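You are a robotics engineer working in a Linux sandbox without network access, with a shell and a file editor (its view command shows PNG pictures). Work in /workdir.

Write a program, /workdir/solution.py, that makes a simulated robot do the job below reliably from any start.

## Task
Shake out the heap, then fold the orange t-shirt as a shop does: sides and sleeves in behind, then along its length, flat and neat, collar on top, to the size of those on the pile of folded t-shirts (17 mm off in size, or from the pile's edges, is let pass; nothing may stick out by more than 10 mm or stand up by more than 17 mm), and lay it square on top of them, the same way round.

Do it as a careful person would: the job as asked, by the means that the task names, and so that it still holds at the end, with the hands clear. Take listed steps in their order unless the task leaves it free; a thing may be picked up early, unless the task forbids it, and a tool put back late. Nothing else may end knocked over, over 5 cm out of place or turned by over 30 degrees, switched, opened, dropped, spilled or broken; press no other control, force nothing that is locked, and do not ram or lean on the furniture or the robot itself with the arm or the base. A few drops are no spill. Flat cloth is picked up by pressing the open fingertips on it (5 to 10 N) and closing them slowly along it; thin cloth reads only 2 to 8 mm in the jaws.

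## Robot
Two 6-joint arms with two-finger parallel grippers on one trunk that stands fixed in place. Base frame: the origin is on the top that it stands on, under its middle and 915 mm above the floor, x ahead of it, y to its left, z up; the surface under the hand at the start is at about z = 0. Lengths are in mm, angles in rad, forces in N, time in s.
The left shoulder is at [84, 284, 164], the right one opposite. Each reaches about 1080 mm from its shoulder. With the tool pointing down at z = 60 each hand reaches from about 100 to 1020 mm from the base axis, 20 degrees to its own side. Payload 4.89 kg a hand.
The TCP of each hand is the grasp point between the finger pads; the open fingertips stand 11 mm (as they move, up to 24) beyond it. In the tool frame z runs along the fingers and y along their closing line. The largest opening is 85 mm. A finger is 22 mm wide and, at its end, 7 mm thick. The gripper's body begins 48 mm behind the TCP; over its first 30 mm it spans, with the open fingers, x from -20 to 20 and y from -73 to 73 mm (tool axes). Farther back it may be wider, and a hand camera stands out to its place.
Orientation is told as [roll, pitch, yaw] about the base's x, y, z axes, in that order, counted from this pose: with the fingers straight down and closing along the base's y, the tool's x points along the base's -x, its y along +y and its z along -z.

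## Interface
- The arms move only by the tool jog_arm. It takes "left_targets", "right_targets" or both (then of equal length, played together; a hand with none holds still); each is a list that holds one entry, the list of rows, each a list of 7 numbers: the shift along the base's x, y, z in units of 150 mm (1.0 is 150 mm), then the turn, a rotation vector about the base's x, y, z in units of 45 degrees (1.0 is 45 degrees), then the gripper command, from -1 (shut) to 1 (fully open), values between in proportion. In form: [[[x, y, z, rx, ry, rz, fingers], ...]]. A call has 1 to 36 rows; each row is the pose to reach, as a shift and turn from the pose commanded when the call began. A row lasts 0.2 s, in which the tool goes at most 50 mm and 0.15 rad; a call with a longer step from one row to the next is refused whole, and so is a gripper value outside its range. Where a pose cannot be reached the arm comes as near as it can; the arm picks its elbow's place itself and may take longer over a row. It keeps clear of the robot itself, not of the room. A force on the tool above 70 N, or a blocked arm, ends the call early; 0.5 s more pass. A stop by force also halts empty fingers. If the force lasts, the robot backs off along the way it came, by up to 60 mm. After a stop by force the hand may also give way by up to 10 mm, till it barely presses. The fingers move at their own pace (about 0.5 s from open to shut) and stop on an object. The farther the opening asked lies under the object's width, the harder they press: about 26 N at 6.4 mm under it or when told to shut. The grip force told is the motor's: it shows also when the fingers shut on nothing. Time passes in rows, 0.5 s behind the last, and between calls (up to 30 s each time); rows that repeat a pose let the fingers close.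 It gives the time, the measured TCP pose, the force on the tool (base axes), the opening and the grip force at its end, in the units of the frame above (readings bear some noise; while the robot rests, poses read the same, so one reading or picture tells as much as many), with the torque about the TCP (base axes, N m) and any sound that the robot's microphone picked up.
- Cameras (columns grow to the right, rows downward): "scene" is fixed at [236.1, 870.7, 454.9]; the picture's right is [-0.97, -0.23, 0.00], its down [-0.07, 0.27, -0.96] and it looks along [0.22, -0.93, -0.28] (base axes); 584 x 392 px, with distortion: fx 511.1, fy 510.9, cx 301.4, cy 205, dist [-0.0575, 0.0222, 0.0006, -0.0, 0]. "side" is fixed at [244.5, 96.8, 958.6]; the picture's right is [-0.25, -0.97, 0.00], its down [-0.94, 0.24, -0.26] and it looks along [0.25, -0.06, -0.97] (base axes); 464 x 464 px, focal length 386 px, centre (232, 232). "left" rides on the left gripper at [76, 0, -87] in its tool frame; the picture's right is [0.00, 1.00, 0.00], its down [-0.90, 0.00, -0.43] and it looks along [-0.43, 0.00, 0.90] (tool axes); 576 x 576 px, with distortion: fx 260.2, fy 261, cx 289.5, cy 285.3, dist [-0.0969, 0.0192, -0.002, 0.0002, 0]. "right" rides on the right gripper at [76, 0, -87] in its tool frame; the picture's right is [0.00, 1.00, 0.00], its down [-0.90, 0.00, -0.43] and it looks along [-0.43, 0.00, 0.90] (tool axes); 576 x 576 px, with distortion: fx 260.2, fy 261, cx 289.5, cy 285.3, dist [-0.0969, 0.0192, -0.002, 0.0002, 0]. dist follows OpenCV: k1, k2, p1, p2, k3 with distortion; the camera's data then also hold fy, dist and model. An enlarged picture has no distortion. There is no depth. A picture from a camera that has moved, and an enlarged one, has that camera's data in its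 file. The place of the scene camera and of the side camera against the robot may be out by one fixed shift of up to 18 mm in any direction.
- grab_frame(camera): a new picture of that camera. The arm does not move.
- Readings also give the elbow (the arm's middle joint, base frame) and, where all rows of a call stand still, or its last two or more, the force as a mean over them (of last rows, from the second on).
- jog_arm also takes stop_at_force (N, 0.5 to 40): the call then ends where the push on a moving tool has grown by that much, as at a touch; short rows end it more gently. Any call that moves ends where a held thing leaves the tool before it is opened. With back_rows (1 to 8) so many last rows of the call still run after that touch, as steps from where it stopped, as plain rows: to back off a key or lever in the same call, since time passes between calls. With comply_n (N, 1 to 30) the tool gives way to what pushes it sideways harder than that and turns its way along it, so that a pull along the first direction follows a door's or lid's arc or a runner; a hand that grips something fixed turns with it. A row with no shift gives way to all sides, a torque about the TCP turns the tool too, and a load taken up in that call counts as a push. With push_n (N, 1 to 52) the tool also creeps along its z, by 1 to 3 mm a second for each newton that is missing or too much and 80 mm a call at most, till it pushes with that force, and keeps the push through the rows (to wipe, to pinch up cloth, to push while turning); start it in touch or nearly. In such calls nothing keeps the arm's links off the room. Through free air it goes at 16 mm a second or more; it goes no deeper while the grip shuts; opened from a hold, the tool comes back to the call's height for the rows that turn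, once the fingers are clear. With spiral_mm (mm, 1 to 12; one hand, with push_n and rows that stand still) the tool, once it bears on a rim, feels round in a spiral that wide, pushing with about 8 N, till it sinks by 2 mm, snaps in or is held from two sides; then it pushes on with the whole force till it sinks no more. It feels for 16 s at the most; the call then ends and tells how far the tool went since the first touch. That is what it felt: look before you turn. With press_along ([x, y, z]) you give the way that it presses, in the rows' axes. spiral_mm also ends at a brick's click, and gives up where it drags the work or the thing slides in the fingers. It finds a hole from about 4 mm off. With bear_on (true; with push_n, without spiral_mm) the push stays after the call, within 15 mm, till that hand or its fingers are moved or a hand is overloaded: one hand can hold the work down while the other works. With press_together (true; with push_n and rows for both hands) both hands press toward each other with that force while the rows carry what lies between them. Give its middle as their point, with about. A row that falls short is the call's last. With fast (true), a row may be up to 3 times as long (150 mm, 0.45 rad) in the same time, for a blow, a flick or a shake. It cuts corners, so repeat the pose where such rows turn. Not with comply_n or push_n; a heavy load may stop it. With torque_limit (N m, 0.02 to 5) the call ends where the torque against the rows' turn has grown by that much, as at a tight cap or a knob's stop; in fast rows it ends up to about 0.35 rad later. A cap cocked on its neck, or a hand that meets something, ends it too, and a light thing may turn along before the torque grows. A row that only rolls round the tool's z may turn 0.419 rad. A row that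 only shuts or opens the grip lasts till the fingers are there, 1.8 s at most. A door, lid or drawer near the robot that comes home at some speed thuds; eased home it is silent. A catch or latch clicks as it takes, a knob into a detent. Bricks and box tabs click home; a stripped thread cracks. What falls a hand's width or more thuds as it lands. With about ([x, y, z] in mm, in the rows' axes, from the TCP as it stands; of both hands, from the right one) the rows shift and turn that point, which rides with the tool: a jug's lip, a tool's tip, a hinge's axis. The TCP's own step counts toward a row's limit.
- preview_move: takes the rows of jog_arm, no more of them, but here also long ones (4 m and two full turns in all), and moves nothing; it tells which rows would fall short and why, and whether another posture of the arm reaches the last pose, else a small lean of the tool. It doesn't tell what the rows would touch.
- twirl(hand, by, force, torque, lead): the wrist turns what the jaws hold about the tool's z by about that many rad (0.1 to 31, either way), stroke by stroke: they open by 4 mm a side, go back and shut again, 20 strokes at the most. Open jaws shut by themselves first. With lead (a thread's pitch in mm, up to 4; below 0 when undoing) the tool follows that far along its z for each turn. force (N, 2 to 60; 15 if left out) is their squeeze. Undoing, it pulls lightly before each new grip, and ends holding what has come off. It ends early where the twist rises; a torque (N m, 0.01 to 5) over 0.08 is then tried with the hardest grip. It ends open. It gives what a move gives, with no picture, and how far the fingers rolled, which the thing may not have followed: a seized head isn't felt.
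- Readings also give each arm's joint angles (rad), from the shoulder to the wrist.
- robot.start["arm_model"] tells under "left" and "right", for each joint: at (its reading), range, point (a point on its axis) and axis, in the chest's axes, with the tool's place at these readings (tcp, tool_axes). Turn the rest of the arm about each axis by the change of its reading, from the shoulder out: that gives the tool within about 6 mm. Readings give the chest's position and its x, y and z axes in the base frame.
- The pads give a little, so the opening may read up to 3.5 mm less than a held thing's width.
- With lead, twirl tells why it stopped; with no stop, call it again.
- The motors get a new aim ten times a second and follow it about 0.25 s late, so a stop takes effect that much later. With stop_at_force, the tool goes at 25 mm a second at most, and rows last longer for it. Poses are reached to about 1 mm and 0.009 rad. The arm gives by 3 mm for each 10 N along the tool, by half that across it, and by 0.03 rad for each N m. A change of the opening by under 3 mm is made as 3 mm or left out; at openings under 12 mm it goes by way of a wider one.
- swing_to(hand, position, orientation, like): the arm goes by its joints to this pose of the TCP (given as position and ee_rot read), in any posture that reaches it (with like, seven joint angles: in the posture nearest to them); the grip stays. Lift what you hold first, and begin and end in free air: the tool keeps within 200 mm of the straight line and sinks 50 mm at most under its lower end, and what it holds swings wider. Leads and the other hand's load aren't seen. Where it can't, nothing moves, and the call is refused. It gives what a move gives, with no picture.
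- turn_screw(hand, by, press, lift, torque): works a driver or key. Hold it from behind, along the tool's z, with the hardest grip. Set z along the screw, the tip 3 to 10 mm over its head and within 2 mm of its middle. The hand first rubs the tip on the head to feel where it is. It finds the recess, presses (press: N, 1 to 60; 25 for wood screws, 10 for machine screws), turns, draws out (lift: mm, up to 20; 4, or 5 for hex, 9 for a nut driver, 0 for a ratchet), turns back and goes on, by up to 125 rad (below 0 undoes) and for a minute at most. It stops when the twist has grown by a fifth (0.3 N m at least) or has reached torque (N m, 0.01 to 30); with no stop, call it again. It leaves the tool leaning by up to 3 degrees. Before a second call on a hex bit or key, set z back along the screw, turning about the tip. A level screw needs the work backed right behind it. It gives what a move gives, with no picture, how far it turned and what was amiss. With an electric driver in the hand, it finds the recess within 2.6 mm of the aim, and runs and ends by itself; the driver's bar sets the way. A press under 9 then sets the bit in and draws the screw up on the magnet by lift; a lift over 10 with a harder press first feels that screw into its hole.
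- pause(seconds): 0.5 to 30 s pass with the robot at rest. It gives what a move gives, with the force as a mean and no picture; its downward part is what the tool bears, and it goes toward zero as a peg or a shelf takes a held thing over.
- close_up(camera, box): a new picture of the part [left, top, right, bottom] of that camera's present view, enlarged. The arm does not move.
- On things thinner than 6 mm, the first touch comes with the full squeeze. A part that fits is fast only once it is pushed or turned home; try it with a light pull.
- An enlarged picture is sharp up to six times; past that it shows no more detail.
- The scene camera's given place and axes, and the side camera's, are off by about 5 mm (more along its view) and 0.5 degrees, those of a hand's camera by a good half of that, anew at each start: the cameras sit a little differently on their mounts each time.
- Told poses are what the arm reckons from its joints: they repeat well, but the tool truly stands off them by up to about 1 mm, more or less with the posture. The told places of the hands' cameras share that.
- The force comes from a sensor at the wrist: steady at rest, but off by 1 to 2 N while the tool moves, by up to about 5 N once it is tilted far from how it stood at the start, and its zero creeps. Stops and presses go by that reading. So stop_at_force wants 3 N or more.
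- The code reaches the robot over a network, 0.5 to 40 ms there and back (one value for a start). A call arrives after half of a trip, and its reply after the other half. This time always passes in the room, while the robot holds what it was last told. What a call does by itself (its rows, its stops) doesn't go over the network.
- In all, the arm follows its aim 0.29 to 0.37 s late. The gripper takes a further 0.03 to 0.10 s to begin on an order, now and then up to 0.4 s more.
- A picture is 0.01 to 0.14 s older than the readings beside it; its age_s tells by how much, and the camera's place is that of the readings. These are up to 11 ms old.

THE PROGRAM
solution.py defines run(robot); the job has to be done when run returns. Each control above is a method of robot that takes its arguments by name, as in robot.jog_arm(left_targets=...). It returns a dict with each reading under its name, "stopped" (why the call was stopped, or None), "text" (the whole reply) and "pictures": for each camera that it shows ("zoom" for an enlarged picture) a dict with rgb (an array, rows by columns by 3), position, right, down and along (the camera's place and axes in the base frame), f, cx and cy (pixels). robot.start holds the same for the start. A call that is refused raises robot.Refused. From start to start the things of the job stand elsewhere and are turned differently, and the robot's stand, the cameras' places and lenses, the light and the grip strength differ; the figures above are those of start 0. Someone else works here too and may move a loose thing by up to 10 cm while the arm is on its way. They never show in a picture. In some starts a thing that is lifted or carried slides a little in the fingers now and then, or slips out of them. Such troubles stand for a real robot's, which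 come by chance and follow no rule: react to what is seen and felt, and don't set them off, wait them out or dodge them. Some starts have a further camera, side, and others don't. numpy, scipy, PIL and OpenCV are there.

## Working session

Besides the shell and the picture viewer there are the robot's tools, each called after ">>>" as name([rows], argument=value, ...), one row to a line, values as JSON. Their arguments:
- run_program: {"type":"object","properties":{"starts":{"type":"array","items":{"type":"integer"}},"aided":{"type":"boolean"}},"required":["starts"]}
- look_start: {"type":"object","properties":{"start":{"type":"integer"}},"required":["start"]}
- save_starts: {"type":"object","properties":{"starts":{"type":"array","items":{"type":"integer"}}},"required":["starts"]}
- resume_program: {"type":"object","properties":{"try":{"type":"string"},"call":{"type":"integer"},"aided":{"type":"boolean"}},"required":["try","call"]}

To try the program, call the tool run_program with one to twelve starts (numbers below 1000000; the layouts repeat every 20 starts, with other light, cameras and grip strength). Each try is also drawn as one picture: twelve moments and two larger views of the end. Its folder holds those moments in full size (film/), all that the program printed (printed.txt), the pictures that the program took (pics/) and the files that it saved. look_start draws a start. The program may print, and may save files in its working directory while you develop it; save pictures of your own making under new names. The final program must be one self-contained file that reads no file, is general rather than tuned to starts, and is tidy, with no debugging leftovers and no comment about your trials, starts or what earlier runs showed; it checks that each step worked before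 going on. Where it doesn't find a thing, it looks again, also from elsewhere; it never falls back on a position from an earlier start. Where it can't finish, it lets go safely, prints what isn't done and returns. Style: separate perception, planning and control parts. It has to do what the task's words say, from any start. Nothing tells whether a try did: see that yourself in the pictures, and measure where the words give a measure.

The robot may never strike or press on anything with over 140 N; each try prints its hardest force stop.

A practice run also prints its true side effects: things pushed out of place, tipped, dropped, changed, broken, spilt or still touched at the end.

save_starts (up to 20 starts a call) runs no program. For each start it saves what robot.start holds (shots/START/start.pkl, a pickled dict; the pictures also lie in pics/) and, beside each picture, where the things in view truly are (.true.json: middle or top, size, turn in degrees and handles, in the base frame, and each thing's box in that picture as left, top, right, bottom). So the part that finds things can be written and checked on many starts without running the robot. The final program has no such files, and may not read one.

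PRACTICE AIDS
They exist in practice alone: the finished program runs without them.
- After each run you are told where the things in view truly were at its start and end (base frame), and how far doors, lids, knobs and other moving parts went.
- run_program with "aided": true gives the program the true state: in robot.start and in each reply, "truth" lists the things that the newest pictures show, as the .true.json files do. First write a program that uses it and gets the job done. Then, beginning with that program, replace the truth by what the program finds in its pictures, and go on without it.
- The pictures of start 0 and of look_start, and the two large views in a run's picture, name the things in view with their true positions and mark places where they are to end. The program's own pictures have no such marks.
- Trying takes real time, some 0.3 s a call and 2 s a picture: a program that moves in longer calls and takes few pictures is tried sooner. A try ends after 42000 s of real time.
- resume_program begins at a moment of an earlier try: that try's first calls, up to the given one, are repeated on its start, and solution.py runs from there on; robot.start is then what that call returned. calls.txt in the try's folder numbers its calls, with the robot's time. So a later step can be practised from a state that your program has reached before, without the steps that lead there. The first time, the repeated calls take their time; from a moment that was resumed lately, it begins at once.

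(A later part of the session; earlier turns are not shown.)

```bash
cd /workdir; cat src/d_plan.py
```

```text
MIDDLE = np.array([353.0, 45.0])  # of the free counter between the arms
AHEAD, LEFT = np.eye(2)


def parked(hand):
    return state((380, SIDE[hand] * 430), 430)


def viewpoint(hand):
    return state(MIDDLE + [32, SIDE[hand] * 190], 470)


class Grip:
    """A hold on the cloth's edge: one finger bears on the cloth, the other sweeps the edge up against it."""

    def __init__(self, edge, out, bite=20.0, gap=12.0, slants=(0.06, 0.06), thickness=1.0, clearance=16.0):
        self.anchor, self.out, self.opening = edge - bite * out, out, bite + gap
        self.slants, self.thickness, self.clearance = slants, thickness, clearance
        self.lean, self.press, self.yaw = -out * slants[1], 2.0, 0.0

    def pose(self, share, lift=0.0):
        """The hand's state with that share of the opening left."""
        opening, slant = share * self.opening, np.interp(share, (0.5, 1), self.slants[::-1])
        press = self.press * np.interp(share, (0, 0.25), (0, 1))
        z = max((opening + 3) * np.sin(slant), self.thickness) - press
        across = np.r_[self.out * np.cos(slant), -np.sin(slant)]
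        return fingertips(np.r_[self.anchor, z + lift] + across * max(opening, 2) / 2, self.yaw, -self.out * slant, opening)

    def hover(self):
        return self.pose(1.0, self.clearance + 30)

    def firmer(self):
        grip = copy.copy(self)
        grip.anchor, grip.opening, grip.press = self.anchor - 8 * self.out, self.opening + 10, self.press + 1
        return grip


def with_yaws(grips, spin=0.0):
    """The grips, by hand, with each choice of yaws that lets the fingers close across the edge."""
    def choices(hand):
        easy = -SIDE[hand] * 0.7 - spin / 2
        first = easy + wrap(2 * (heading(normal(grips[hand].out)) - easy)) / 2
        return first, first - np.pi * np.sign(first - easy + 1e-9)

    for yaws in itertools.product(*map(choices, grips)):
        chosen = {hand: copy.copy(grip) for hand, grip in grips.items()}
        for grip, yaw in zip(chosen.values(), yaws):
            grip.yaw = yaw
        yield chosen


def let_fall(ends, opening, wipe=0.0):
    """Legs that open the outer fingers, so that the held edge falls, and wipe it flat. ends: hand -> point, way, yaw, lean."""
    def leg(onward, lift):
        return {hand: eased(fingertips(point + np.r_[way * (opening / 2 - 2 + onward), lift], yaw, lean, opening))
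                for hand, (point, way, yaw, lean) in ends.items()}

    return [{**leg(0, 1), "rows": 3}, *[{**leg(wipe, 1), "step": 14}] * (wipe > 0), {**leg(wipe, 12), "rows": 2}, leg(wipe, 45)]


class Plan:
    """Grips to make, stages of legs to run while holding, and legs that let go."""

    STEP = 45.0

    def __init__(self, grips):
        self.grips = grips

    def stages(self):
        return []

    def release(self):
        return []

    def legs(self):
        hover = {hand: self.grips[hand].hover() if hand in self.grips else parked(hand) for hand in HANDS}
        closing = [{hand: grip.pose(share) for hand, grip in self.grips.items()} for share in (1.0, 0.5, 0.0)]
        return [hover, *closing, *itertools.chain(*self.stages()), *self.release()]


class Dangle(Plan):
    """One hand shakes the shirt out in the air and trails it on the counter towards its own side."""

    STEP = 140.0

    def __init__(self, grips):
        self.grips, (self.hand,) = grips, grips
        self.end = state((330, SIDE[self.hand] * 300), 60, opening=0)

    def stages(self):
        hand, side = self.hand, SIDE[self.hand]
        lifted = self.grips[hand].pose(0, np.interp(self.grips[hand].anchor[1], (280, 380), (150, 430)))
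        top = state((330, -side * 170), 620, -side * 1.05, 0, turn(-side * 0.96)[:, 0] * 0.78)
        yield [{hand: lifted, "step": 75}, {hand: top, "step": 110}, *({hand: changed(top, (0, 0, dz))} for dz in (60, -70, 60, -70, 60, -40)),
               {hand: changed(top, (0, -side * 50, -80)), "rows": 2}, {hand: self.end, "step": 80}]

    def release(self):
        return [{self.hand: changed(self.end, opening=50), "rows": 2}, {self.hand: changed(self.end, (0, 0, 60), opening=50)}]


def reaching(hand, point, yaw):
    """The state for fingertips at a point; high up on the other arm's side, the hand leans to reach it."""
    lean = np.interp(-SIDE[hand] * point[1], (80, 280), (0, 0.45)) * np.interp(point[2], (100, 400), (0, 1))
    return fingertips(point, yaw, lean * np.array([0.4, -SIDE[hand]]))


class Relay(Plan):
    """Both hands lift the shirt, shake it taut between them and trail it flat on the counter.

    A short stroke the other way first turns drooping sleeves and corners to the side that ends on top.
    """

    STEP, STROKE, REST = 110.0, 220.0, 8.0

    def __init__(self, grips, spin, drag, end, hang, span, slide=25.0, stroke=True):
        self.grips, self.spin, self.drag, self.end, self.hang, self.span = grips, spin, drag, end, hang, span
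        self.between = grips["left"].anchor - grips["right"].anchor
        self.start = grips["right"].anchor + self.between / 2
        self.touch = np.clip(end - drag * (hang + slide), (135, -300), (600, 270))
        self.stroke = self.STROKE * stroke

    def hands(self, middle, z, share=1.0):
        span = np.linalg.norm(self.between) * (1 - share) + self.span * share
        half = turn(self.spin * share) @ unit(self.between) * span / 2
        return {hand: reaching(hand, np.r_[middle + SIDE[hand] * half, z], grip.yaw + self.spin * share) for hand, grip in self.grips.items()}

    def stages(self):
        over, top = self.touch + self.drag * 200, self.hang + 75
        yield [self.hands(self.start, 70, 0.0), *(self.hands(self.start + (over - self.start) * k, 70 + (top - 70) * k, k)
                                                  for k in np.linspace(0, 1, 6)[1:])]
        legs = [self.hands(over, top + dz) for dz in (40, -45, 40, -45, 40, 0)]
        if self.stroke:
            legs += [{**self.hands(over, self.hang + 20), "rows": 3}, {**self.hands(self.touch, self.hang - self.stroke), "step": 70}]
        yield legs + [{**self.hands(self.touch, self.hang + 20), "rows": 5}, {"rows": 2},
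                      {**self.hands(self.end - self.drag * 20, 28), "step": 70}, {**self.hands(self.end, self.REST), "rows": 2}]

    def release(self):
        ends = {}
        for hand, s in self.hands(self.end, 0).items():
            grip = self.grips[hand]
            way = turn(self.spin) @ grip.out
            ends[hand] = np.r_[s[:2], self.REST], way * (-1 if way @ self.drag < -0.7 else 1), s[3], (0, 0)
        return let_fall(ends, 32.0)


class Stretch(Plan):
    """Both hands draw the sleeves apart, just over the counter, each by its pull at most."""

    LEANS = {"left": (-0.25, 0.0), "right": (0.0, 0.0)}  # the left hand comes close to its shoulder

    def __init__(self, grips, pulls):
        self.grips = grips
        self.ends = {hand: grip.anchor + grip.out * pulls[hand] for hand, grip in grips.items()}

    def hands(self, places, z=22.0):
        return {hand: fingertips(np.r_[places[hand], z], grip.yaw, self.LEANS[hand]) for hand, grip in self.grips.items()}

    def stages(self):
        yield [self.hands({hand: grip.anchor for hand, grip in self.grips.items()})]
        yield [self.hands(self.ends)]

    def release(self):
        slack = {hand: self.ends[hand] - 3 * grip.out for hand, grip in self.grips.items()}
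        ends = {hand: (np.r_[slack[hand], 9], grip.out, grip.yaw, self.LEANS[hand]) for hand, grip in self.grips.items()}
        return [self.hands(slack, 9.0)] + let_fall(ends, 32.0)


def askew(between):
    """How far the line from the right hand to the left one is turned from the robot's own."""
    return wrap(heading(between) - np.pi / 2)


def tip_grip(outline, point):
    return Grip(*outline.tip(point), bite=30.0, gap=16.0)


def dangles(outline, skip):
    """Dangles by the shirt's tips, those that stand out most first, after skipping so many."""
    tips = outline.tips()[:6]
    for tip in tips[skip:] + tips[:skip]:
        for hand in HANDS[::1 if tip[1] > 150 else -1]:
            yield map(Dangle, with_yaws({hand: tip_grip(outline, tip)}))


def fetches(outline):
    """Dangles by a pinch on top of a shirt that lies on other things."""
    for way in (AHEAD, AHEAD - LEFT, -LEFT):
        spot = outline.rim(outline.middle, unit(way)) - 30 * unit(way)
        yield map(Dangle, with_yaws({"left": Grip(spot, unit(way), 30.0, 10.0, clearance=100.0)}))


def tip_relays(grips, held, slack):
    """Relays by two far tips of the shirt, drawn apart by slack; held is the grip, by hand, that is already made."""
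    both = {**grips, **held}
    between = both["left"].anchor - both["right"].anchor
    for x in (-108, -93, -78, -58, -38):
        yield [Relay({**both, **chosen}, -askew(between), -AHEAD, MIDDLE + [x, -35], 320.0, np.linalg.norm(between) + slack, stroke=False)
               for chosen in with_yaws(grips, -askew(between))]


def sleeve_grips(outline, bite):
    """Choices of grips on both sleeves of a shirt that lies with its collar towards the robot, first where it is widest."""
    def ends(back):
        return [outline.rim(outline.middle - back * AHEAD, SIDE[hand] * LEFT, 300.0) for hand in HANDS]

    widest = max(np.arange(40, 150, 5), key=lambda back: np.linalg.norm(np.subtract(*ends(back))))
    for back in widest - np.arange(0, 61, 15):
        yield {hand: Grip(end, SIDE[hand] * LEFT, bite) for hand, end in zip(HANDS, ends(back))}


def stretches(outline):
    """Stretches that may bring each sleeve to its full reach from the body's middle line."""
    middle = outline.points[outline.points[:, 0] > outline.middle[0]].mean(0)
    for grips in sleeve_grips(outline, 22.0):
        pulls = {hand: np.clip(SLEEVE_TIP[0] - 14 - (grip.anchor - middle) @ grip.out, 10, 90) for hand, grip in grips.items()}
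        yield [Stretch(chosen, pulls) for chosen in with_yaws(grips)]


def hem_edges(outline, lay, bare):
    """The places to hold the hem, next to its corners; None if the outline has no such corners, or no bare ones if asked."""
    corners = []
    for side in (1, -1):
        site, out = HEM_CORNER * [side, 1], side * lay.across - lay.up
        near = outline.edge[np.linalg.norm(outline.edge - lay.flat(site), axis=1) < (32 if bare else 75)]
        if not len(near) or bare and lay.layered(site + [-25 * side, 10], 20) and lay.layered(site + [-15 * side, 0], 26):
            return None
        corners.append(near[np.argmax(near @ out)])
    along = unit(corners[0] - corners[1])
    if not 230 < np.linalg.norm(corners[0] - corners[1]) < 335 or not bare and abs(outline.depth(np.linspace(*corners, 12))).max() > 25:
        return None
    return [outline.rim(corner + 30 * lay.up - 12 * side * along, -lay.up) for corner, side in zip(corners, (1, -1))]


def shoulder_edges(outline, lay, sites, slack, bare):
    """The places on the outline to hold sites on the shoulders; None if they lie off by more than slack, or not bare if asked."""
    edges = [outline.rim(lay.flat(site) - (slack + 10) * lay.up, lay.up) for site in sites]
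    for site, edge in zip(sites, edges):
        stretch = lay.flat(EDGE[np.linalg.norm(EDGE - site, axis=1) < 30])
        if np.linalg.norm(edge - lay.flat(site)) > slack or bare and (lay.layered(site, 26) or np.mean(abs(outline.depth(stretch))) > 8):
            return None
    return edges


def relays(lay, sites, edges, layouts):
    """Relays by two sites on the hem or on the shoulders. A layout is the collar's heading, the middle and whether to turn over."""
    if edges is None:
        return
    sign = 1 if sites[0][1] > -LENGTH / 2 else -1
    from_middle = sign * (np.mean(sites, 0)[1] + LENGTH / 2) - 20
    span = min(np.linalg.norm(sites[0] - sites[1]) + 2, np.linalg.norm(edges[0] - edges[1]) + 28)
    for angle, middle, over in layouts:
        spin, drag = wrap(angle - heading(lay.up) + np.pi * over), sign * turn(angle)[:, 0]
        for slide, order in itertools.product((25.0,) if sign < 0 else (90.0, 40.0), (edges, edges[::-1])):
            first = askew(order[0] - order[1])
            if max(abs(first), abs(first + spin)) < 2.2:
                yield [Relay(grips, spin, drag, middle + drag * from_middle, LENGTH / 2 + from_middle, span, slide)
                       for grips in with_yaws({hand: Grip(edge, sign * lay.up) for hand, edge in zip(HANDS, order)}, spin)]


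def edge_relays(outline, lay, done):
    """Relays that bring the shirt nearer to lying flat and face down with its collar towards the robot, best first."""
    def crosswise(easier):
        layouts = [(angle, MIDDLE + shift, over) for angle, shift in ((1.47, [12, 15]), (-1.85, [22, -35])) for over in (False, True)]
        return sorted(layouts, key=lambda layout: abs(wrap(layout[0] - heading(lay.up) + np.pi * layout[2])) - 0.5 * easier * layout[0])

    def by_hem(bare):
        sites = [(HEM_CORNER - [15, 0]) * [side, 1] for side in (1, -1)]
        return relays(lay, sites, hem_edges(outline, lay, bare), [(np.pi, MIDDLE, outline.shows_front)] + crosswise(-1))

    def by_shoulders(slack, bare):
        for places in ((125, -125), (125, -90), (90, -125), (90, -90), (125, -70), (70, -125)):
            sites = [np.array([u, np.interp(abs(u), *HALF_PATTERN[[6, 5, 4]].T)]) for u in places]
            yield from relays(lay, sites, shoulder_edges(outline, lay, sites, slack, bare), crosswise(1))

    yield from by_hem(not done or lay.matched < 600)
    for slack, bare in ((14, True), (14, False), (35, False)):
        yield from by_shoulders(slack, bare)
    yield from by_hem(False)


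def flattenings(outline, lay, done):
    """What to do next with a shirt that does not lie flat yet, after the plans that are done.

    Where trailing it by the hem leaves creases, the sleeves are drawn apart; if that is not enough, it is shaken out by them.
    """
    last = done[-1] if done else None
    if isinstance(last, Relay) and last.drag @ AHEAD > 0.9 and not outline.shows_front:
        yield from stretches(outline)
    if isinstance(last, Stretch):
        for grips in sleeve_grips(outline, 30.0):
            yield from tip_relays(grips, {}, 6.0)
    if lay.matched > 380:
        yield from edge_relays(outline, lay, done)


def lies_flat(outline, lay, done, stretched):
    """Whether the shirt lies flat, face down and in place. Sleeves may be tucked in once they have been drawn apart."""
    least = 1110 - 30 * stretched if done and isinstance(done[-1], Stretch) else 1230
    in_place = lay.up @ AHEAD < -0.96 and np.linalg.norm(lay.flat((0, -LENGTH / 2)) - MIDDLE) < 35
    flat = lay.matched > least and abs(outline.depth(lay.flat(EDGE[BODY_EDGE]))).max() < 12 + stretched
    return in_place and flat and not outline.shows_front


class Fold(Plan):
    """Both hands turn a part of the shirt over a line and lay it on the rest. The line runs through a point, across out."""

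    def __init__(self, grips, through, out, rest, rise, wipe):
        self.grips, self.through, self.out, self.rest, self.rise, self.wipe = grips, through, out, rest, rise, wipe

    def point(self, grip, angle):
        radius = (grip.anchor - self.through) @ self.out
        return np.r_[grip.anchor - self.out * radius * (1 - np.cos(angle)), self.rise * radius * np.sin(angle) + self.rest * angle / np.pi]

    def hands(self, angle):
        return {hand: fingertips(self.point(grip, angle), grip.yaw, grip.lean * np.cos(angle)) for hand, grip in self.grips.items()}

    def stages(self):
        yield [self.hands(angle) for angle in np.linspace(0, np.pi, 11)[1:]]

    def release(self):
        ends = {hand: (self.point(grip, np.pi), -self.out, grip.yaw, -grip.lean) for hand, grip in self.grips.items()}
        return let_fall(ends, 32.0, self.wipe)


SIDE_LOSS, LENGTH_LOSS = 5.0, 11.0  # a fold's outer edge ends this far short of where the cloth is mirrored
TAPER = 0.026  # the sides run together towards the hem, so that its half hides under the collar's


def side_folds(outline, lay, side, half_width):
    """Folds of one side and its sleeve, held at the hem's corner and at the cuff."""
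    out, chest = side * lay.across, SLEEVE_TIP[1] - 12
    through = lay.flat((side * (half_width + SIDE_LOSS), chest))
    for cuff in (chest, chest - 20):
        edges = [outline.rim(lay.flat((side * 110, v)), out) for v in (HEM_CORNER[1] + 15, cuff)]
        yield [Fold(grips, through, unit(out - TAPER * lay.up), 10.0, 0.8, 0.0) for order in (edges, edges[::-1])
               for grips in with_yaws({hand: Grip(edge, out) for hand, edge in zip(HANDS, order)})]


def shoulder_corners(outline, block, inset=14.0):
    """Points on the shoulders of a folded shirt, next to its sides, by hand."""
    corners = {}
    for hand in HANDS:
        aside = block.left * np.sign(block.left @ LEFT) * SIDE[hand]
        corners[hand] = outline.rim(outline.rim(block.at(block.length / 2 - 55), aside) - aside * inset, block.up)
    return corners


LENGTH_RISE, LENGTH_BITE, LENGTH_REST, LENGTH_WIPE = 0.68, 32.0, 22.0, 20.0


def length_folds(outline, strip, length):
    """Folds of the collar's half on the hem's half."""
    through = strip.at(strip.length / 2 - length - LENGTH_LOSS)
    grips = {hand: Grip(corner, strip.up, LENGTH_BITE, 14.0, (0.08, 0.12), 3.0) for hand, corner in shoulder_corners(outline, strip).items()}
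    for wipe in (LENGTH_WIPE, 0.0):
        yield [Fold(chosen, through, strip.up, LENGTH_REST, LENGTH_RISE, wipe) for chosen in with_yaws(grips)]


class Carry(Plan):
    """Both hands lift the folded shirt by its open end and trail it on the pile.

    Its phase is -3 where it first hangs, -2 beside the pile, -1 over it, 0 at the first touch and 1 when it lies.
    """

    PHASES = np.r_[-3:-0.9:0.5, -0.6, -0.3, 0:1.01:0.125]
    STEP, BULGE, ROLL, REST, SAG = 40.0, 0.7, 5.0, 11.0, 16.0

    def __init__(self, grips, packet, pile, body):
        self.grips, self.packet, self.pile = grips, packet, pile
        self.spin = wrap(heading(pile.up) - heading(packet.up))
        self.hang = np.mean([(grip.anchor - packet.middle) @ packet.up for grip in grips.values()]) + packet.length / 2
        self.aside = {hand: (grip.anchor - packet.middle) @ packet.left for hand, grip in grips.items()}
        self.places = np.array([packet.at(-packet.length / 2), pile.middle + [30, -170], pile.at(5), pile.at(-packet.length / 2)])
        self.path = []
        for phase in self.PHASES[::-1]:
            self.path.insert(0, self.leaning(body, phase, *self.path[:1]))

    def turned(self, phase):
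        return self.spin * np.interp(phase, (-3, -1), (0, 1))

    def point(self, phase, aside):
        """A point on the line between the hands, as if they did not lean."""
        place = [np.interp(phase, (-3, -2, -1, 0), part) for part in self.places.T] + turn(self.turned(phase)) @ self.packet.left * aside
        if phase <= 0:
            return np.r_[place, self.pile.top + self.hang + np.interp(phase, (-0.3, 0), (22, 0))]
        shares = np.array([phase, 1 - phase])
        onward, up = (1 - self.BULGE) * shares + self.BULGE * np.sin(shares * np.pi / 2)
        return np.r_[place + self.pile.up * onward * (self.hang + self.ROLL), self.pile.top + self.REST + up * (self.hang - self.REST)]

    def hand(self, hand, phase, lean):
        point = self.point(phase, self.aside[hand])
        point[:2] -= self.pile.up * self.SAG * np.sin(lean[0]) * np.interp(phase, (0, 1), (1, 0))
        return eased(fingertips(point, self.grips[hand].yaw + self.turned(phase), turn(heading(self.pile.up)) @ lean))

    def leaning(self, body, phase, following=None):
        """Both hands at a phase, leaning just enough to keep the arms clear of each other, of things and of the hanging shirt."""
        easy, spread = np.interp(phase, (-2, 0, 1), (0, -0.75, 0)), 3 if following else 8
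        edges = np.array([(self.point(phase, aside), self.point(min(phase, 0), aside) - [0, 0, self.hang])
                          for aside in (self.packet.width / 2, -self.packet.width / 2)])
        options = {hand: [] for hand in HANDS}
        for hand in HANDS:
            near = following[hand][4:6] @ turn(heading(self.pile.up)) if following else 0.0
            other = following and body.arms[OTHER[hand]].shape(following[OTHER[hand]])[0]
            for step in itertools.product(range(-spread, spread + 1), repeat=2):
                lean = near + 0.1 * np.array(step)
                pose = self.hand(hand, phase, lean)
                releasing = [] if following else [leg[hand] for leg in self.opening({hand: pose})]
                shapes, rooms = zip(*map(body.arms[hand].shape, [pose] + releasing))
                brush = min(gaps(shapes[0][:3], Arm.RADII[:3], edges, 15.0), 0)
                cost = (lean - (easy, 0)) ** 2 @ (1, 2) + 0.005 * np.dot(step, step) + body.strain(min(rooms)) + brush ** 2 / 300
                options[hand].append((cost + (body.strain(apart(shapes[0], other) + 8) if following else 0), pose, shapes))
        best, least = None, np.inf
        for left, right in sorted(itertools.product(*options.values()), key=lambda pair: pair[0][0] + pair[1][0])[:1500]:
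            if left[0] + right[0] > least:
                break
            cost = left[0] + right[0] + body.strain(min(map(apart, left[2][::2], right[2][::2])))
            if cost < least:
                best, least = {"left": left[1], "right": right[1]}, cost
        return best

    def rising(self, share):
        angle = share * np.pi / 2
        shift = np.r_[-self.packet.up * self.hang * (1 - np.cos(angle)), 6 + self.hang * np.sin(angle) * (0.75 + 0.25 * share)]
        return {hand: fingertips(np.r_[grip.anchor, 0] + shift, grip.yaw, grip.lean * (1 - share))
                for hand, grip in self.grips.items()}

    def opening(self, states):
        legs = let_fall({hand: (self.point(1, self.aside[hand]), self.pile.up, s[3], s[4:6]) for hand, s in states.items()}, 26.0)
        out = {hand: changed(s, -30 * self.pile.left * (s[4:6] @ self.pile.left)) for hand, s in legs.pop().items()}
        return legs + [out, {hand: changed(s, np.r_[-40 * self.pile.up, 50]) for hand, s in out.items()}]

    def stages(self):
        yield [*map(self.rising, (0.2, 0.4, 0.6, 0.8))]
        yield [self.rising(1.0)] + self.path[:5] + [{**leg, "step": 20} for leg in self.path[5:7]]
        yield [{**leg, "step": step} for leg, step in zip(self.path[7:], itertools.chain((10, 6, 8), itertools.repeat(30)))]

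    def release(self):
        return self.opening(self.path[-1])

    def putting_back(self):
        """Legs that undo the first stage."""
        ends = {hand: (np.r_[grip.anchor, 14], self.packet.up, grip.yaw, grip.lean) for hand, grip in self.grips.items()}
        return [*map(self.rising, (0.6, 0.4, 0.2, 0.05))] + let_fall(ends, 32.0, 12.0)


def carries(outline, packet, hem, pile, body):
    """Carries by the shoulders and the hem under them, which lies at a point. Deeper bites keep the hands off the pile's far end."""
    corners = shoulder_corners(outline, packet)
    for depth in (35.0, 46.0, 60.0):
        bites = {hand: min(depth + np.clip((corner - hem) @ packet.up, 0, 32), OPEN - 12) for hand, corner in corners.items()}
        for slants in ((0.14, 0.22), (0.1, 0.12), (0.04, 0.06)):
            grips = {hand: Grip(corner, packet.up, bites[hand], 12.0, slants, 7.0) for hand, corner in corners.items()}
            choices = [chosen for chosen in with_yaws(grips) if body.room(Plan(chosen)) > body.SAFE]
            if choices:
                yield (Carry(chosen, packet, pile, body) for chosen in choices)
                break


class Pat(Plan):
    """The left hand presses down a spot of the shirt on the pile."""

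    def __init__(self, spot, pile, yaw, lean):
        self.ready, self.above, self.down = (
            {"left": fingertips(np.r_[xy, pile.top + z], yaw, lean, 35.0), "right": parked("right")}
            for xy, z in ((pile.at(30), 160), (spot, 50), (spot, 5)))

    def legs(self):
        return [self.ready, self.above, self.down]


def pats(spot, pile):
    for slant in (0.0, 0.2, 0.4, 0.6):
        yield [Pat(spot, pile, yaw, turn(yaw) @ AHEAD * slant * sign) for sign in (-1, 1) for yaw in (0.0, -0.8, 0.8, -1.6)]
```

```bash
cd /workdir; cat src/f_job.py
```

```text
COUNTER, AROUND, BESIDE = Grid((60, 644), (-400, 400)), Grid((220, 680), (-400, 330)), Grid((60, 560), (280, 800))
PILE_VIEWS = (((400, 420), (380, 620)), ((340, 400), (320, 660)), ((470, 380), (440, 600)))
OFF_SIZE, OFF_EDGE, STICK_OUT, STAND_UP = 17.0, 17.0, 10.0, 17.0  # what the task lets pass
SIZE_DOUBT, RISE_DOUBT = 3.0, 3.0  # what the pictures may miss
MARGINS = (1.0, 1.0, 0.0, 0.0, 0.0, 0.0)  # kept to these limits, attempt by attempt
TIME = 1500.0  # no new attempt begins after so many seconds


class Hands:
    """Looking, gripping and running plans."""

    def __init__(self, robot):
        self.rig = Rig(robot)
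        self.body = self.rig.body

    def counter_views(self, shift=(0, 0, 0)):
        self.rig.travel({hand: changed(viewpoint(hand), shift) for hand in HANDS})
        return [self.rig.picture(hand) for hand in HANDS]

    def pile_views(self, places=PILE_VIEWS[0]):
        pictures = []
        for place in places:
            self.rig.travel({"left": state(place, 380), "right": viewpoint("right")})
            pictures.append(self.rig.picture("left"))
        return pictures

    def close_views(self, block, z):
        pictures = []
        for shift in ((150, -70), (150, 70), (50, 0)):
            self.rig.travel({"left": state(block.middle + shift, z + 340), "right": parked("right")})
            pictures.append(self.rig.close_up("left", np.r_[block.middle, z], 170))
        return pictures

    def feel_top(self, pile):
        """The pile's height, felt with a fingertip."""
        above = fingertips(np.r_[pile.at(40, 20), pile.top + 30], 0.0, opening=15.0)
        self.rig.travel({"left": above})
        touched = self.rig.move({"left": changed(above, (0, 0, -45))}, step=5.0, stop_at_force=3.0)
        top = self.rig.at["left"][2] - tip_reach(15) + 1 if touched else pile.top + 10
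        self.rig.move({"left": above})
        return top

    def choose(self, groups):
        return next((plan for plan in self.body.safe(groups) if self.rig.reaches(plan.legs(), plan.STEP)), None)

    def plan(self, groups):
        plan = self.choose(groups)
        if plan is None:
            raise Setback("the arms cannot reach the shirt")
        return plan

    def touch_down(self, grips):
        """Sets the open fingers on the cloth. Gives how much higher than planned each hand has to stay."""
        lifts = {hand: 0.0 for hand in grips}
        self.rig.move({hand: grip.pose(1.0, grip.clearance) for hand, grip in grips.items()})
        while grips:
            stop = self.rig.move({hand: grip.pose(1.0) for hand, grip in grips.items()}, step=5.0, stop_at_force=12.0)
            stopped = [hand for hand in grips if stop and hand + " hand" in stop]
            lifts.update({hand: max(self.rig.at[hand][2] - grips[hand].pose(1.0)[2] - 2, 0) for hand in stopped})
            grips = {hand: grip for hand, grip in grips.items() if stopped and hand not in stopped}
        return lifts

    def pinch(self, grips):
        """Makes the grips; a hand that gets too little cloth tries again, deeper and firmer."""
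        self.rig.travel({hand: grips[hand].hover() if hand in grips else parked(hand) for hand in HANDS if not self.rig.holds(hand)})
        for _ in range(3):
            lifts = self.touch_down(grips)
            self.rig.move(*({hand: grip.pose(share, lifts[hand]) for hand, grip in grips.items()} for share in (0.75, 0.5, 0.25, 0, 0)))
            grips = {hand: grip.firmer() for hand, grip in grips.items() if self.rig.width(hand) < 1.15}
            if not grips:
                return
            self.rig.move({"rows": 3, **{hand: changed(self.rig.at[hand], (0, 0, 4), opening=grip.opening) for hand, grip in grips.items()}},
                          {hand: grip.hover() for hand, grip in grips.items()})
        raise Setback("the fingers do not get hold of the cloth")

    def run_stage(self, plan, legs):
        self.rig.move(*legs, step=plan.STEP)
        if not all(map(self.rig.holds, plan.grips)):
            raise Setback("the cloth slipped from the fingers")

    def finish(self, plan, first=0):
        for stage in list(plan.stages())[first:]:
            self.run_stage(plan, stage)
        self.rig.move(*plan.release())

    def perform(self, plan):
        self.pinch(plan.grips)
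        self.finish(plan)

    def stretch(self, plan):
        """Performs a stretch, which ends where the cloth comes taut."""
        lifting, drawing = plan.stages()
        self.pinch(plan.grips)
        self.run_stage(plan, lifting)
        self.rig.move(*drawing, step=4.0, stop_at_force=4.0)
        plan.ends = {hand: tip_of(self.rig.at[hand])[:2] for hand in HANDS}
        self.rig.move(*plan.release())

    def pat(self, plan):
        self.rig.travel(plan.ready)
        self.rig.move(plan.above)
        self.rig.move(plan.down, step=5.0, stop_at_force=8.0)
        self.rig.move(plan.above, plan.ready)

    def open(self, hands):
        self.rig.play(route(self.rig.at, [{"rows": 3, **{hand: changed(self.rig.at[hand], (0, 0, 5), opening=50) for hand in hands}}], 5.0))

    def let_go(self):
        """Opens the fingers; what they hold in the air, one hand first trails on the counter."""
        hand = next((hand for hand in HANDS if self.rig.holds(hand) and self.rig.at[hand][2] > 95), None)
        try:
            if hand:
                self.open([OTHER[hand]])
                self.rig.travel({hand: changed(self.rig.at[hand], z=430), OTHER[hand]: changed(self.rig.at[OTHER[hand]], z=430)}, 70.0)
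                self.rig.travel({hand: state((330, -SIDE[hand] * 40), 480, opening=0), OTHER[hand]: parked(OTHER[hand])}, 70.0)
                self.rig.travel({hand: state((330, SIDE[hand] * 220), 60, opening=0)}, 70.0)
        except Setback as setback:
            print("Letting go here:", setback)
        self.open([hand for hand in HANDS if self.rig.at[hand][6] < 20])
        with contextlib.suppress(Setback):
            self.rig.travel({hand: viewpoint(hand) for hand in HANDS})


class Job(Hands):
    """The steps of the task, each one checked before the next."""

    def __init__(self, robot):
        super().__init__(robot)
        self.shakes, self.margin, self.last_chance = 0, 0.0, False

    def demand(self, what, measure, limit):
        if measure > limit - self.margin:
            if not self.last_chance:
                raise Setback(f"{what} by {measure:.0f} mm")
            print(f"Not as asked: {what} by {measure:.0f} mm")

    def find_pile(self):
        for places in PILE_VIEWS:
            pictures = self.pile_views(places)
            pile = find_pile(pictures, BESIDE)
            if pile is not None:
                self.body.avoid("beyond the pile", things_round(pile, pictures, BESIDE), -4.0)
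                return pile
        raise Setback("the pile was not found")

    def find_shirt(self):
        """The shirt's outline on the counter; from the pile, the shirt is first fetched back."""
        for shift, places in zip(((0, 0, 0), (0, 0, 0), (60, 0, 90), (0, -80, 90), (0, 0, 0)), itertools.cycle(PILE_VIEWS)):
            with contextlib.suppress(Setback):
                pictures = self.counter_views(shift)
                outline = Outline(pictures, COUNTER)
                if "on the counter" not in self.body.things:
                    self.body.avoid("on the counter", things_on(AROUND, pictures, outline), -8.0)
                return outline
            try:
                self.perform(self.plan(fetches(Outline(self.pile_views(places), BESIDE, 50.0, 0.0))))
            except Setback:
                self.let_go()
        raise Setback("the shirt was not found")

    def shake_out(self, outline):
        """Dangles the shirt by one tip after another till it lies long, then spreads it between two."""
        plans, self.shakes = dangles(outline, self.shakes % 3), self.shakes + 1
        for enough in (420, 380, 380, 300):
            plan = self.plan(plans)
            self.pinch(plan.grips)
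            self.run_stage(plan, next(plan.stages()))
            held, hand = plan.hand, OTHER[plan.hand]
            self.rig.travel({hand: viewpoint(hand)})
            outline = Outline([self.rig.picture(hand)], COUNTER)
            reach = np.linalg.norm(outline.edge - plan.end[:2], axis=1)
            grips = [{hand: tip_grip(outline, tip)} for tip in outline.edge[np.argsort(-reach)[:24:4]]]
            relay = reach.max() > enough and self.choose(tip_relays(grips[0], {held: Grip(plan.end[:2], SIDE[held] * LEFT, 0.0)}, 20.0))
            if relay:
                self.pinch({hand: relay.grips[hand]})
                return self.finish(relay)
            self.rig.move(*plan.release())
            plans = (map(Dangle, with_yaws(grip)) for grip in grips)
        raise Setback("the shirt does not come apart")

    def spread(self, pile):
        """Brings the shirt to lie flat, face down, with its collar towards the robot."""
        stretched, done = 0, []
        while self.rig.reply["clock"] < TIME + 200:
            outline, plan = self.find_shirt(), None
            if outline.area > 45000:
                lay = read_lay(outline)
                if lies_flat(outline, lay, done, stretched) and self.choose(side_folds(outline, lay, 1, pile.width / 2)):
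                    return outline, lay
                plan = self.choose(flattenings(outline, lay, done)) if len(done) < 10 else None
            done = [] if plan is None else done + [plan]
            try:
                if plan is None:
                    self.shake_out(outline)
                elif isinstance(plan, Stretch):
                    stretched += 1
                    self.stretch(plan)
                else:
                    self.perform(plan)
            except Setback:
                self.let_go()
        raise Setback("the shirt does not lie flat")

    def fold_sides(self, outline, lay, pile):
        half_width = aim = pile.width / 2 - 5.5
        for side in (1, -1):
            self.perform(self.plan(side_folds(outline, lay, side, aim)))
            outline = Outline(self.counter_views(), COUNTER, 6.0)
            lay = snug(outline, lay)
            reached = [side * lay.own(outline.rim(lay.flat((0, v)), side * lay.across))[0] for v in np.arange(-260, -50, 25)]
            aim = half_width + (half_width - np.median(reached)) / 2
        strip = box_round(outline.points, lay.up)
        self.demand("the width is off", abs(strip.width + 5 - pile.width), OFF_SIZE)
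        self.demand("a side sticks out", ragged(outline, strip), STICK_OUT + 5)
        return outline, strip

    def check_shape(self, outline, packet, pile, off_size=OFF_SIZE):
        self.demand("the width is off", abs(packet.width - pile.width), off_size)
        self.demand("the length is off", abs(packet.length - pile.length), off_size)
        self.demand("a side sticks out", ragged(outline, packet), STICK_OUT)
        self.demand("the hem sticks out", 12 - shoulder_drop(outline, packet), STICK_OUT)

    def see_packet(self, up, pile):
        outline = Outline(self.counter_views(), COUNTER, 13.0)
        packet = box_round(outline.filled(), up)
        self.check_shape(outline, packet, pile)
        return outline, packet

    def fold_length(self, outline, strip, pile):
        self.perform(self.plan(length_folds(outline, strip, pile.length - 6)))
        return self.see_packet(-strip.up, pile)

    def carry(self, outline, packet, hem, pile):
        """Lays the folded shirt on the pile. If the hem stays behind, it is put back and gripped deeper."""
        for deeper in (0, 8, 16):
            plan = self.plan(carries(outline, packet, hem - packet.up * deeper, pile, self.body))
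            self.pinch(plan.grips)
            self.run_stage(plan, next(plan.stages()))
            if not any(cloth_near(self.rig.picture(hand), COUNTER, grip.anchor, grip.out) for hand, grip in plan.grips.items()):
                return self.finish(plan, 1)
            self.rig.move(*plan.putting_back(), step=plan.STEP)
            outline, packet = self.see_packet(packet.up, pile)
        raise Setback("the fingers do not get hold of all layers")

    def see_laid(self, pile, slack):
        pictures = self.pile_views()
        outline = Outline(pictures, BESIDE, pile.top + 12, 0.0)
        laid = box_round(outline.filled(), pile.up)
        short = max(-overhangs(outline, pile).min(), pile_showing(pictures, BESIDE, laid, pile.top - 10))
        self.check_shape(outline, laid, pile, OFF_SIZE - SIZE_DOUBT + slack)
        self.demand("the shirt sticks out over the pile", overhangs(outline, pile).max(), STICK_OUT + slack)
        self.demand("the shirt is short of the pile's edge", short, OFF_EDGE - SIZE_DOUBT / 2 + slack)
        return laid

    def press_flat(self, laid, pile):
        """Pats down what stands up, and looks again."""
        for least in (5.0, 8.0, 9.5, 11.0, np.inf):
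            relief = Relief(self.close_views(laid, pile.top + 15), laid, pile.top)
            plans = [self.choose(pats(spot, pile)) for spot in itertools.islice(relief.bumps(least), 5)]
            if not any(plans):
                break
            for plan in filter(None, plans):
                self.pat(plan)
        self.demand("the shirt stands up", relief.rise.max(), STAND_UP - RISE_DOUBT)

    def attempt(self, pile):
        outline, strip = self.fold_sides(*self.spread(pile), pile)
        hem = hem_line(outline, strip)
        outline, packet = self.fold_length(outline, strip, pile)
        top, pile = pile.top, self.find_pile()
        pile.top = top
        self.carry(outline, packet, hem, pile)
        self.press_flat(self.see_laid(pile, 3.0), pile)
        self.see_laid(pile, 0.0)

    def do(self):
        pile = self.find_pile()
        pile.top = self.feel_top(pile)
        for count, self.margin in enumerate(MARGINS, 1):
            self.last_chance = count == len(MARGINS) or self.rig.reply["clock"] > TIME
            try:
                return self.attempt(pile)
            except Setback as setback:
                if self.last_chance:
                    raise
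                print("Starting over:", setback)
                self.let_go()


def run(robot):
    job = Job(robot)
    try:
        job.do()
    except Setback as setback:
        print("Not done:", setback)
        job.let_go()
```

```bash
cd /workdir; cat dev/hooks.py dev/why.py dev/replan.py dev/cfg.py dev/ov.sh dev/ed.py
```

```text
import os, time, pickle
_T0 = time.time()
def log(*a):
    with open("log.txt", "a") as f: print(*a, file=f)
def _start():
    import re
    m = re.search(r"start(\d+)", os.getcwd())
    return int(m[1]) if m else 0
START = _start()
TRUTH = {}
def truth_of(r):
    t = r.get("truth")
    if t:
        for o in (t["things"] if isinstance(t, dict) else t): TRUTH[o["name"]] = o
def say(rig, tag=""):
    r = rig.reply
    log(f"[{tag}] t={r['clock']:.1f} real={time.time()-_T0:.0f}", *[f"{h[0].upper()} {np.round(r[h + '_position']).astype(int).tolist()} F{r[h + '_ft_force']} w{r[h + '_width']}" for h in HANDS])
def tell():
    o = TRUTH.get("orange t-shirt")
    if o: log("    truth", np.array(o["own_corners"]).astype(int).tolist(), "neck", o["neck"], "open", o["lies_open"], "top", o["top_z"], "hull", np.array(o["corners"]).astype(int).tolist())
class Spy:
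    def __init__(s, robot): s._r, s.n = robot, 0; truth_of(robot.start)
    def __getattr__(s, k):
        v = getattr(s._r, k)
        if k in ("start", "Refused"): return v
        def f(**kw):
            s.n += 1
            if time.time() - _T0 > LIMIT: raise TimeoutError('dev limit')
            r = v(**kw); truth_of(r)
            bad = [l for l in r["text"].splitlines() if "reach" in l or "sound" in l or "short" in l]
            bad = [b for b in bad if "every row is in reach" not in b]
            if r.get("stopped") or bad: log("    !!", s.n, k[:7], r.get('clock'), (r.get("stopped") or "")[:150], *[b[:170] for b in bad])
            return r
        return f
def zoom(rig, cam, point, half, name):
    pic = rig.robot.start["pictures"].get(cam) if cam in ("scene", "side") else None
    pic = pic or rig.robot.grab_frame(camera=cam)["pictures"][cam]
    u, v = project(pic, np.array(point, float)); r = half * pic["f"] / np.linalg.norm(np.array(point) - pic["position"])
    H, W = pic["rgb"].shape[:2]
    box = [int(max(0, u - r)), int(max(0, v - r)), int(min(W, u + r)), int(min(H, v + r))]
    try: cv2.imwrite(name + ".png", rig.robot.close_up(camera=cam, box=box)["pictures"]["zoom"]["rgb"][:, :, ::-1])
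    except rig.robot.Refused as e: log("zoom refused", e)
_N = [0]
def snap(o, lay=None, marks=(), text="", rings=()):
    _N[0] += 1
    im = cv2.resize(o.rgb[:, :, ::-1], None, fx=1.5, fy=1.5, interpolation=cv2.INTER_CUBIC)
    px = lambda P: tuple(np.rint((o.grid.cells(np.asarray(P, float))[::-1] + 0.5) * 1.5 - 0.5).astype(int).tolist())
    for p in o.edge[::2]: cv2.circle(im, px(p), 0, (255, 255, 255), -1)
    if lay is not None:
        for u, p in zip(EDGE[::2], lay.place(EDGE)[::2]): cv2.circle(im, px(p), 1, (255, 0, 0) if u[1] < -430 else (0, 160, 0) if u[1] > -45 else (0, 0, 0), -1)
    for p in marks: cv2.circle(im, px(p), 5, (0, 255, 255), 1)
    for b in rings: cv2.polylines(im, [np.array([px(b.at(a * b.length / 2, s * b.width / 2)) for a, s in ((1, 1), (1, -1), (-1, -1), (-1, 1))])], True, (255, 255, 0), 1)
    text = f"s{START} v{_N[0]} {text}"
    cv2.putText(im, text, (4, im.shape[0] - 8), 0, 0.6, (0, 0, 0), 3); cv2.putText(im, text, (4, im.shape[0] - 8), 0, 0.6, (0, 255, 255), 1)
    cv2.imwrite(f"v{_N[0]:02d}.png", im); log(f"  v{_N[0]}", text); tell()
def load_pic(path):
    import json
    p = json.load(open(path[:-4] + ".json")); p["rgb"] = cv2.imread(path)[:, :, ::-1].copy()
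    return p


def wrap_fn(owner, name, before=None, after=None):
    old = owner[name] if isinstance(owner, dict) else getattr(owner, name)
    def new(*a, **k):
        if before: before(*a, **k)
        r = old(*a, **k)
        if after: after(r, *a, **k)
        return r
    if isinstance(owner, dict): owner[name] = new
    else: setattr(owner, name, new)
LAST = dict(o=None, lay=None, text="", stage=0, n=0, pats=0, redo=0)
def _outline(r, o, pictures, grid, z=3.0, bridge=0): o.rgb = grid.colours(pictures[-1], z); LAST.update(o=o, lay=None, text="")
wrap_fn(Outline, "__init__", after=_outline)
def _lay(lay, o, *a):
    off = abs(o.depth(lay.flat(EDGE)))
    LAST.update(lay=lay, text=f"m{lay.matched:.0f} b{off[BODY_EDGE].max():.0f} f{o.shows_front:d}")
wrap_fn(globals(), "read_lay", after=_lay)
def _gate(ok, *a): LAST["gate"] = ok
wrap_fn(globals(), "lies_flat", after=_gate)
wrap_fn(Job, "fold_sides", before=lambda *a: LAST.update(gate=False))
def _side(o, lay, side, half):
    if LAST.get("gate"): return
    LAST.update(lay=lay, text=LAST["text"] + f" side {side} {half:.0f}")
    log("    sides", *[[round(sd * lay.own(o.rim(lay.flat((0, v)), sd * lay.across))[0]) for v in np.arange(-415, -50, 70)] for sd in (1, -1)])
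wrap_fn(globals(), "side_folds", before=_side)
def _widths(o, b): return [round(float((o.rim(b.at(a * b.length), b.left) - o.rim(b.at(a * b.length), -b.left)) @ b.left)) for a in np.linspace(-0.45, 0.35, 6)]
def _strip(o, b, length): LAST.update(text=f"strip {b.width:.0f} x {b.length:.0f} r{ragged(o, b):.0f}", rings=[b]); log("    widths", _widths(o, b))
wrap_fn(globals(), "length_folds", before=_strip)
def _shape(job, o, b, pile, off=0):
    text = f"{b.width:.0f} x {b.length:.0f} r{ragged(o, b):.0f} d{shoulder_drop(o, b):.0f}"
    if o.grid is BESIDE:
        snap(o, None, [], f"laid {text} o{overhangs(o, pile).round().astype(int).tolist()} {np.degrees(heading(b.up) - heading(pile.up)):.0f}".replace(", ", ","), [b, pile]); log("    piles", piles()); say(job.rig, "laid")
        LAST["o"] = None
        if LAST["redo"]: LAST["redo"] -= 1; raise Setback("forced redo")
    else:
        snap(o, None, [], "packet " + text, [b]); LAST["o"] = None
wrap_fn(Job, "check_shape", before=_shape)
def _chosen(plan, job, groups):
    body = job.body
    if plan is None: log("    no plan"); return
    LAST.update(stage=0); t = type(plan).__name__
    if isinstance(plan, Pat): return
    if isinstance(plan, Relay): t = f"h{plan.hang:.0f} {np.degrees(plan.spin):.0f} {plan.drag.round().astype(int)}"
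    if isinstance(plan, Fold) and LAST.get("gate"): return
    if isinstance(plan, Carry): log("    leans", [np.degrees(np.r_[plan.path[k]["left"][4:6], plan.path[k]["right"][4:6]]).round().astype(int).tolist() for k in (4, 7, 11, -1)], "hang", round(plan.hang), "open", [round(g.opening) for g in plan.grips.values()], plan.grips["left"].slants)
    log("    room", round(body.room(plan)), {h: round(np.degrees(g.yaw)) for h, g in plan.grips.items()})
    if LAST["o"] is not None and not isinstance(plan, Carry): snap(LAST["o"], LAST["lay"], [g.anchor for g in plan.grips.values()], LAST["text"] + " " + t, LAST.pop("rings", ()))
wrap_fn(Job, "choose", after=_chosen)
wrap_fn(Rig, "reaches", after=lambda ok, *a: ok or log("    preview refuses"))
def _relief(r, rel, pictures, block, base):
    LAST["n"] += 1; im = cv2.applyColorMap(np.clip(100 + rel.rise * 8, 0, 255).astype(np.uint8), cv2.COLORMAP_TURBO); im[rel.rise == 0] //= 2
    cv2.putText(im, f"s{START} rise {rel.rise.max():.0f} T{TRUTH.get('orange t-shirt', {}).get('top_z')}", (2, 12), 0, 0.42, (255, 255, 255))
    cv2.imwrite(f"relief{LAST['n']:02d}.png", np.vstack([rel.grid.colours(pictures[2], base + 20)[:, :, ::-1], im])); log("    relief", LAST["n"], "rise", rel.rise.max()); tell()
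wrap_fn(Relief, "__init__", after=_relief)
wrap_fn(Hands, "pat", after=lambda r, job, plan: log("    pat", plan.down["left"].round(1).tolist(), job.rig.reply["clock"]))
wrap_fn(Setback, "__init__", before=lambda s, *a: log("SETBACK", *a))
wrap_fn(Job, "pinch", after=lambda r, job, *a: say(job.rig, "pinched"))
wrap_fn(Job, "touch_down", after=lambda r, job, *a: any(r.values()) and log("    lifts", r))
wrap_fn(Grip, "firmer", before=lambda g: log("SETBACK-retry grip"))
def _near(r, pic, grid, spot, out):
    LAST["n"] += 1; im = pic["rgb"][:, :, ::-1].copy(); b = Block(spot, out, 0, 0)
    cv2.polylines(im, [project(pic, np.array([[*b.at(a, s), 3] for a, s in ((35, 35), (35, -35), (-40, -35), (-40, 35))])).astype(np.int32)], True, (0, 0, 255) if r else (0, 255, 0), 2)
    cv2.imwrite(f"near{LAST['n']:02d}.png", im); log("SETBACK-near" if r else "    clear", LAST["n"]); tell()
wrap_fn(globals(), "cloth_near", after=_near)
def _stage(r, job, plan, *a):
    LAST["stage"] += 1; say(job.rig, "hold")
wrap_fn(Job, "run_stage", after=_stage)
def _stretched(r, job, plan): log("    pulled", [round((plan.ends[h] - g.anchor) @ g.out) for h, g in plan.grips.items()])
wrap_fn(Job, "stretch", after=_stretched)
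def _taut(r, rig, *a, **k):
    if k.get("stop_at_force") == 4.0: say(rig, "taut")
wrap_fn(Rig, "move", after=_taut)
def _pile(p, job):
    log("pile", p.middle.round(), np.degrees(heading(p.up)).round(1), round(p.width), round(p.length), p.top, piles())
def piles(): return [(o["centre"], o["yaw"] + 90, o["tilt"]) for k, o in TRUTH.items() if k.startswith("folded")]
wrap_fn(Job, "find_pile", after=_pile)
_run = run
def run(robot):
    try: _run(Spy(robot)); log("END")
    except Exception:
        import traceback
        log(traceback.format_exc()); print("error")
# helpers for offline plan analysis: exec after solution.py
import pickle,os,inspect
def load(S=6):
    st=pickle.load(open(f'/workdir/shots/{S}/start.pkl','rb')); return Body(st)
_src=open('/workdir/src/c_arms.py').read()
_a=_src[_src.index('class Arm:'):_src.index('def route')].replace('class Arm:','class Arm2:').replace('room = min(self.upper','room = (self.upper')
exec(_a)
NAMES='far near axis roll slope wrist2 self post table ahead things'.split()
def why(body,plan):
    legs=[{h:l[h] for h in HANDS if h in l} for l in plan.legs()]; path=route(legs[0],legs,90.0); best=(1e9,)
    for i in range(len(path['left'])):
        P={}
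        for h in HANDS:
            P[h],r=Arm2.shape(body.arms[h],path[h][i]); k=int(np.argmin(r))
            best=min(best,(round(min(r[k],999)),f"{h} {NAMES[k]} row {i}/{len(path[h])} {path[h][i][:3].round()} yaw {np.degrees(path[h][i][3]):.0f}"))
        g=apart(P['left'],P['right'])-5
        if g<best[0]:
            ij=min((gaps(P['left'][a:a+1],Arm.RADII[a:a+1],P['right'][b:b+1],Arm.RADII[b:b+1]),a,b) for a in range(11) for b in range(11))[1:]
            best=(round(g),f"arms {ij} row {i}/{len(path[h])} {path['left'][i][:3].round()} {path['right'][i][:3].round()}")
    return best
class Ideal:
    def __init__(s,lay,front=False): s.lay,s.shows_front=lay,front
    def depth(s,P):
        P=np.asarray(P,float); return np.array([cv2.pointPolygonTest(PATTERN.astype(np.float32),tuple(map(float,p)),True) for p in s.lay.own(P.reshape(-1,2))]).reshape(P.shape[:-1])
    rim=Outline.rim
def lay_at(angle,middle):
    l=Lay(angle-np.pi/2,(0,0)); l.shift=np.array(middle,float)-l.flat((0,-LENGTH/2)); return l
exec(open('/workdir/dev/pileviews.py').read())
import re
def setup(run,S,k=1):
    body=load(S%20); PP=pile_pairs(run,S); n,P=PP[k]; pile=find_pile(P,BESIDE); pile.top=42.0
    body.avoid('b',things_round(pile,P,BESIDE),-4.0); LL=[(k,p) for k,p in looks(run,S) if k<int(n)]
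    o0=Outline(LL[0][1],COUNTER); body.avoid('c',things_on(AROUND,LL[0][1],o0),-8.0)
    os_=Outline(LL[-2][1],COUNTER,6.0); strip=box_round(os_.points,-AHEAD); hem=hem_line(os_,strip)
    o=Outline(LL[-1][1],COUNTER,13.0); packet=box_round(o.filled(),-strip.up)
    return body,o,packet,hem,pile
def pairs(body,leg):
    P={h:body.arms[h].shape(leg[h])[0] for h in HANDS}
    return np.array([[gaps(P['left'][a:a+1],Arm.RADII[a:a+1],P['right'][b:b+1],Arm.RADII[b:b+1]) for b in range(11)] for a in range(11)])
def low(G,n=3): return [(tuple(map(int,np.unravel_index(k,G.shape))),round(G.ravel()[k])) for k in np.argsort(G.ravel())[:n]]


LIMIT = 11500
#!/bin/sh
# overview of a batch: ov.sh RUN
for d in /workdir/runs/$1_start*; do echo "== ${d##*start}: $(head -1 $d/log.txt | cut -c1-100)"; grep -E '^  v|SETBACK|no plan|Traceback' $d/log.txt | cut -c1-90 | sed 's/^ *v[0-9]* s[0-9]* //' | tr '\n' '|' | cut -c1-${2:-700}; echo; done
def sub(f, a, b):
    f = f if '/' in f else {'a':'src/a_base.py','b':'src/b_cam.py','c':'src/c_arms.py','d':'src/d_plan.py','e':'src/e_rig.py','f':'src/f_job.py','h':'dev/hooks.py'}[f]
    s=open(f).read(); assert s.count(a)==1,(f,a[:60],s.count(a)); open(f,'w').write(s.replace(a,b))
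def between(f, a, b, new):
    f = f if '/' in f else {'a':'src/a_base.py','b':'src/b_cam.py','c':'src/c_arms.py','d':'src/d_plan.py','e':'src/e_rig.py','f':'src/f_job.py','h':'dev/hooks.py'}[f]
    s=open(f).read(); i=s.index(a); j=s.index(b,i+1) if b else len(s); open(f,'w').write(s[:i]+new+s[j:])
```

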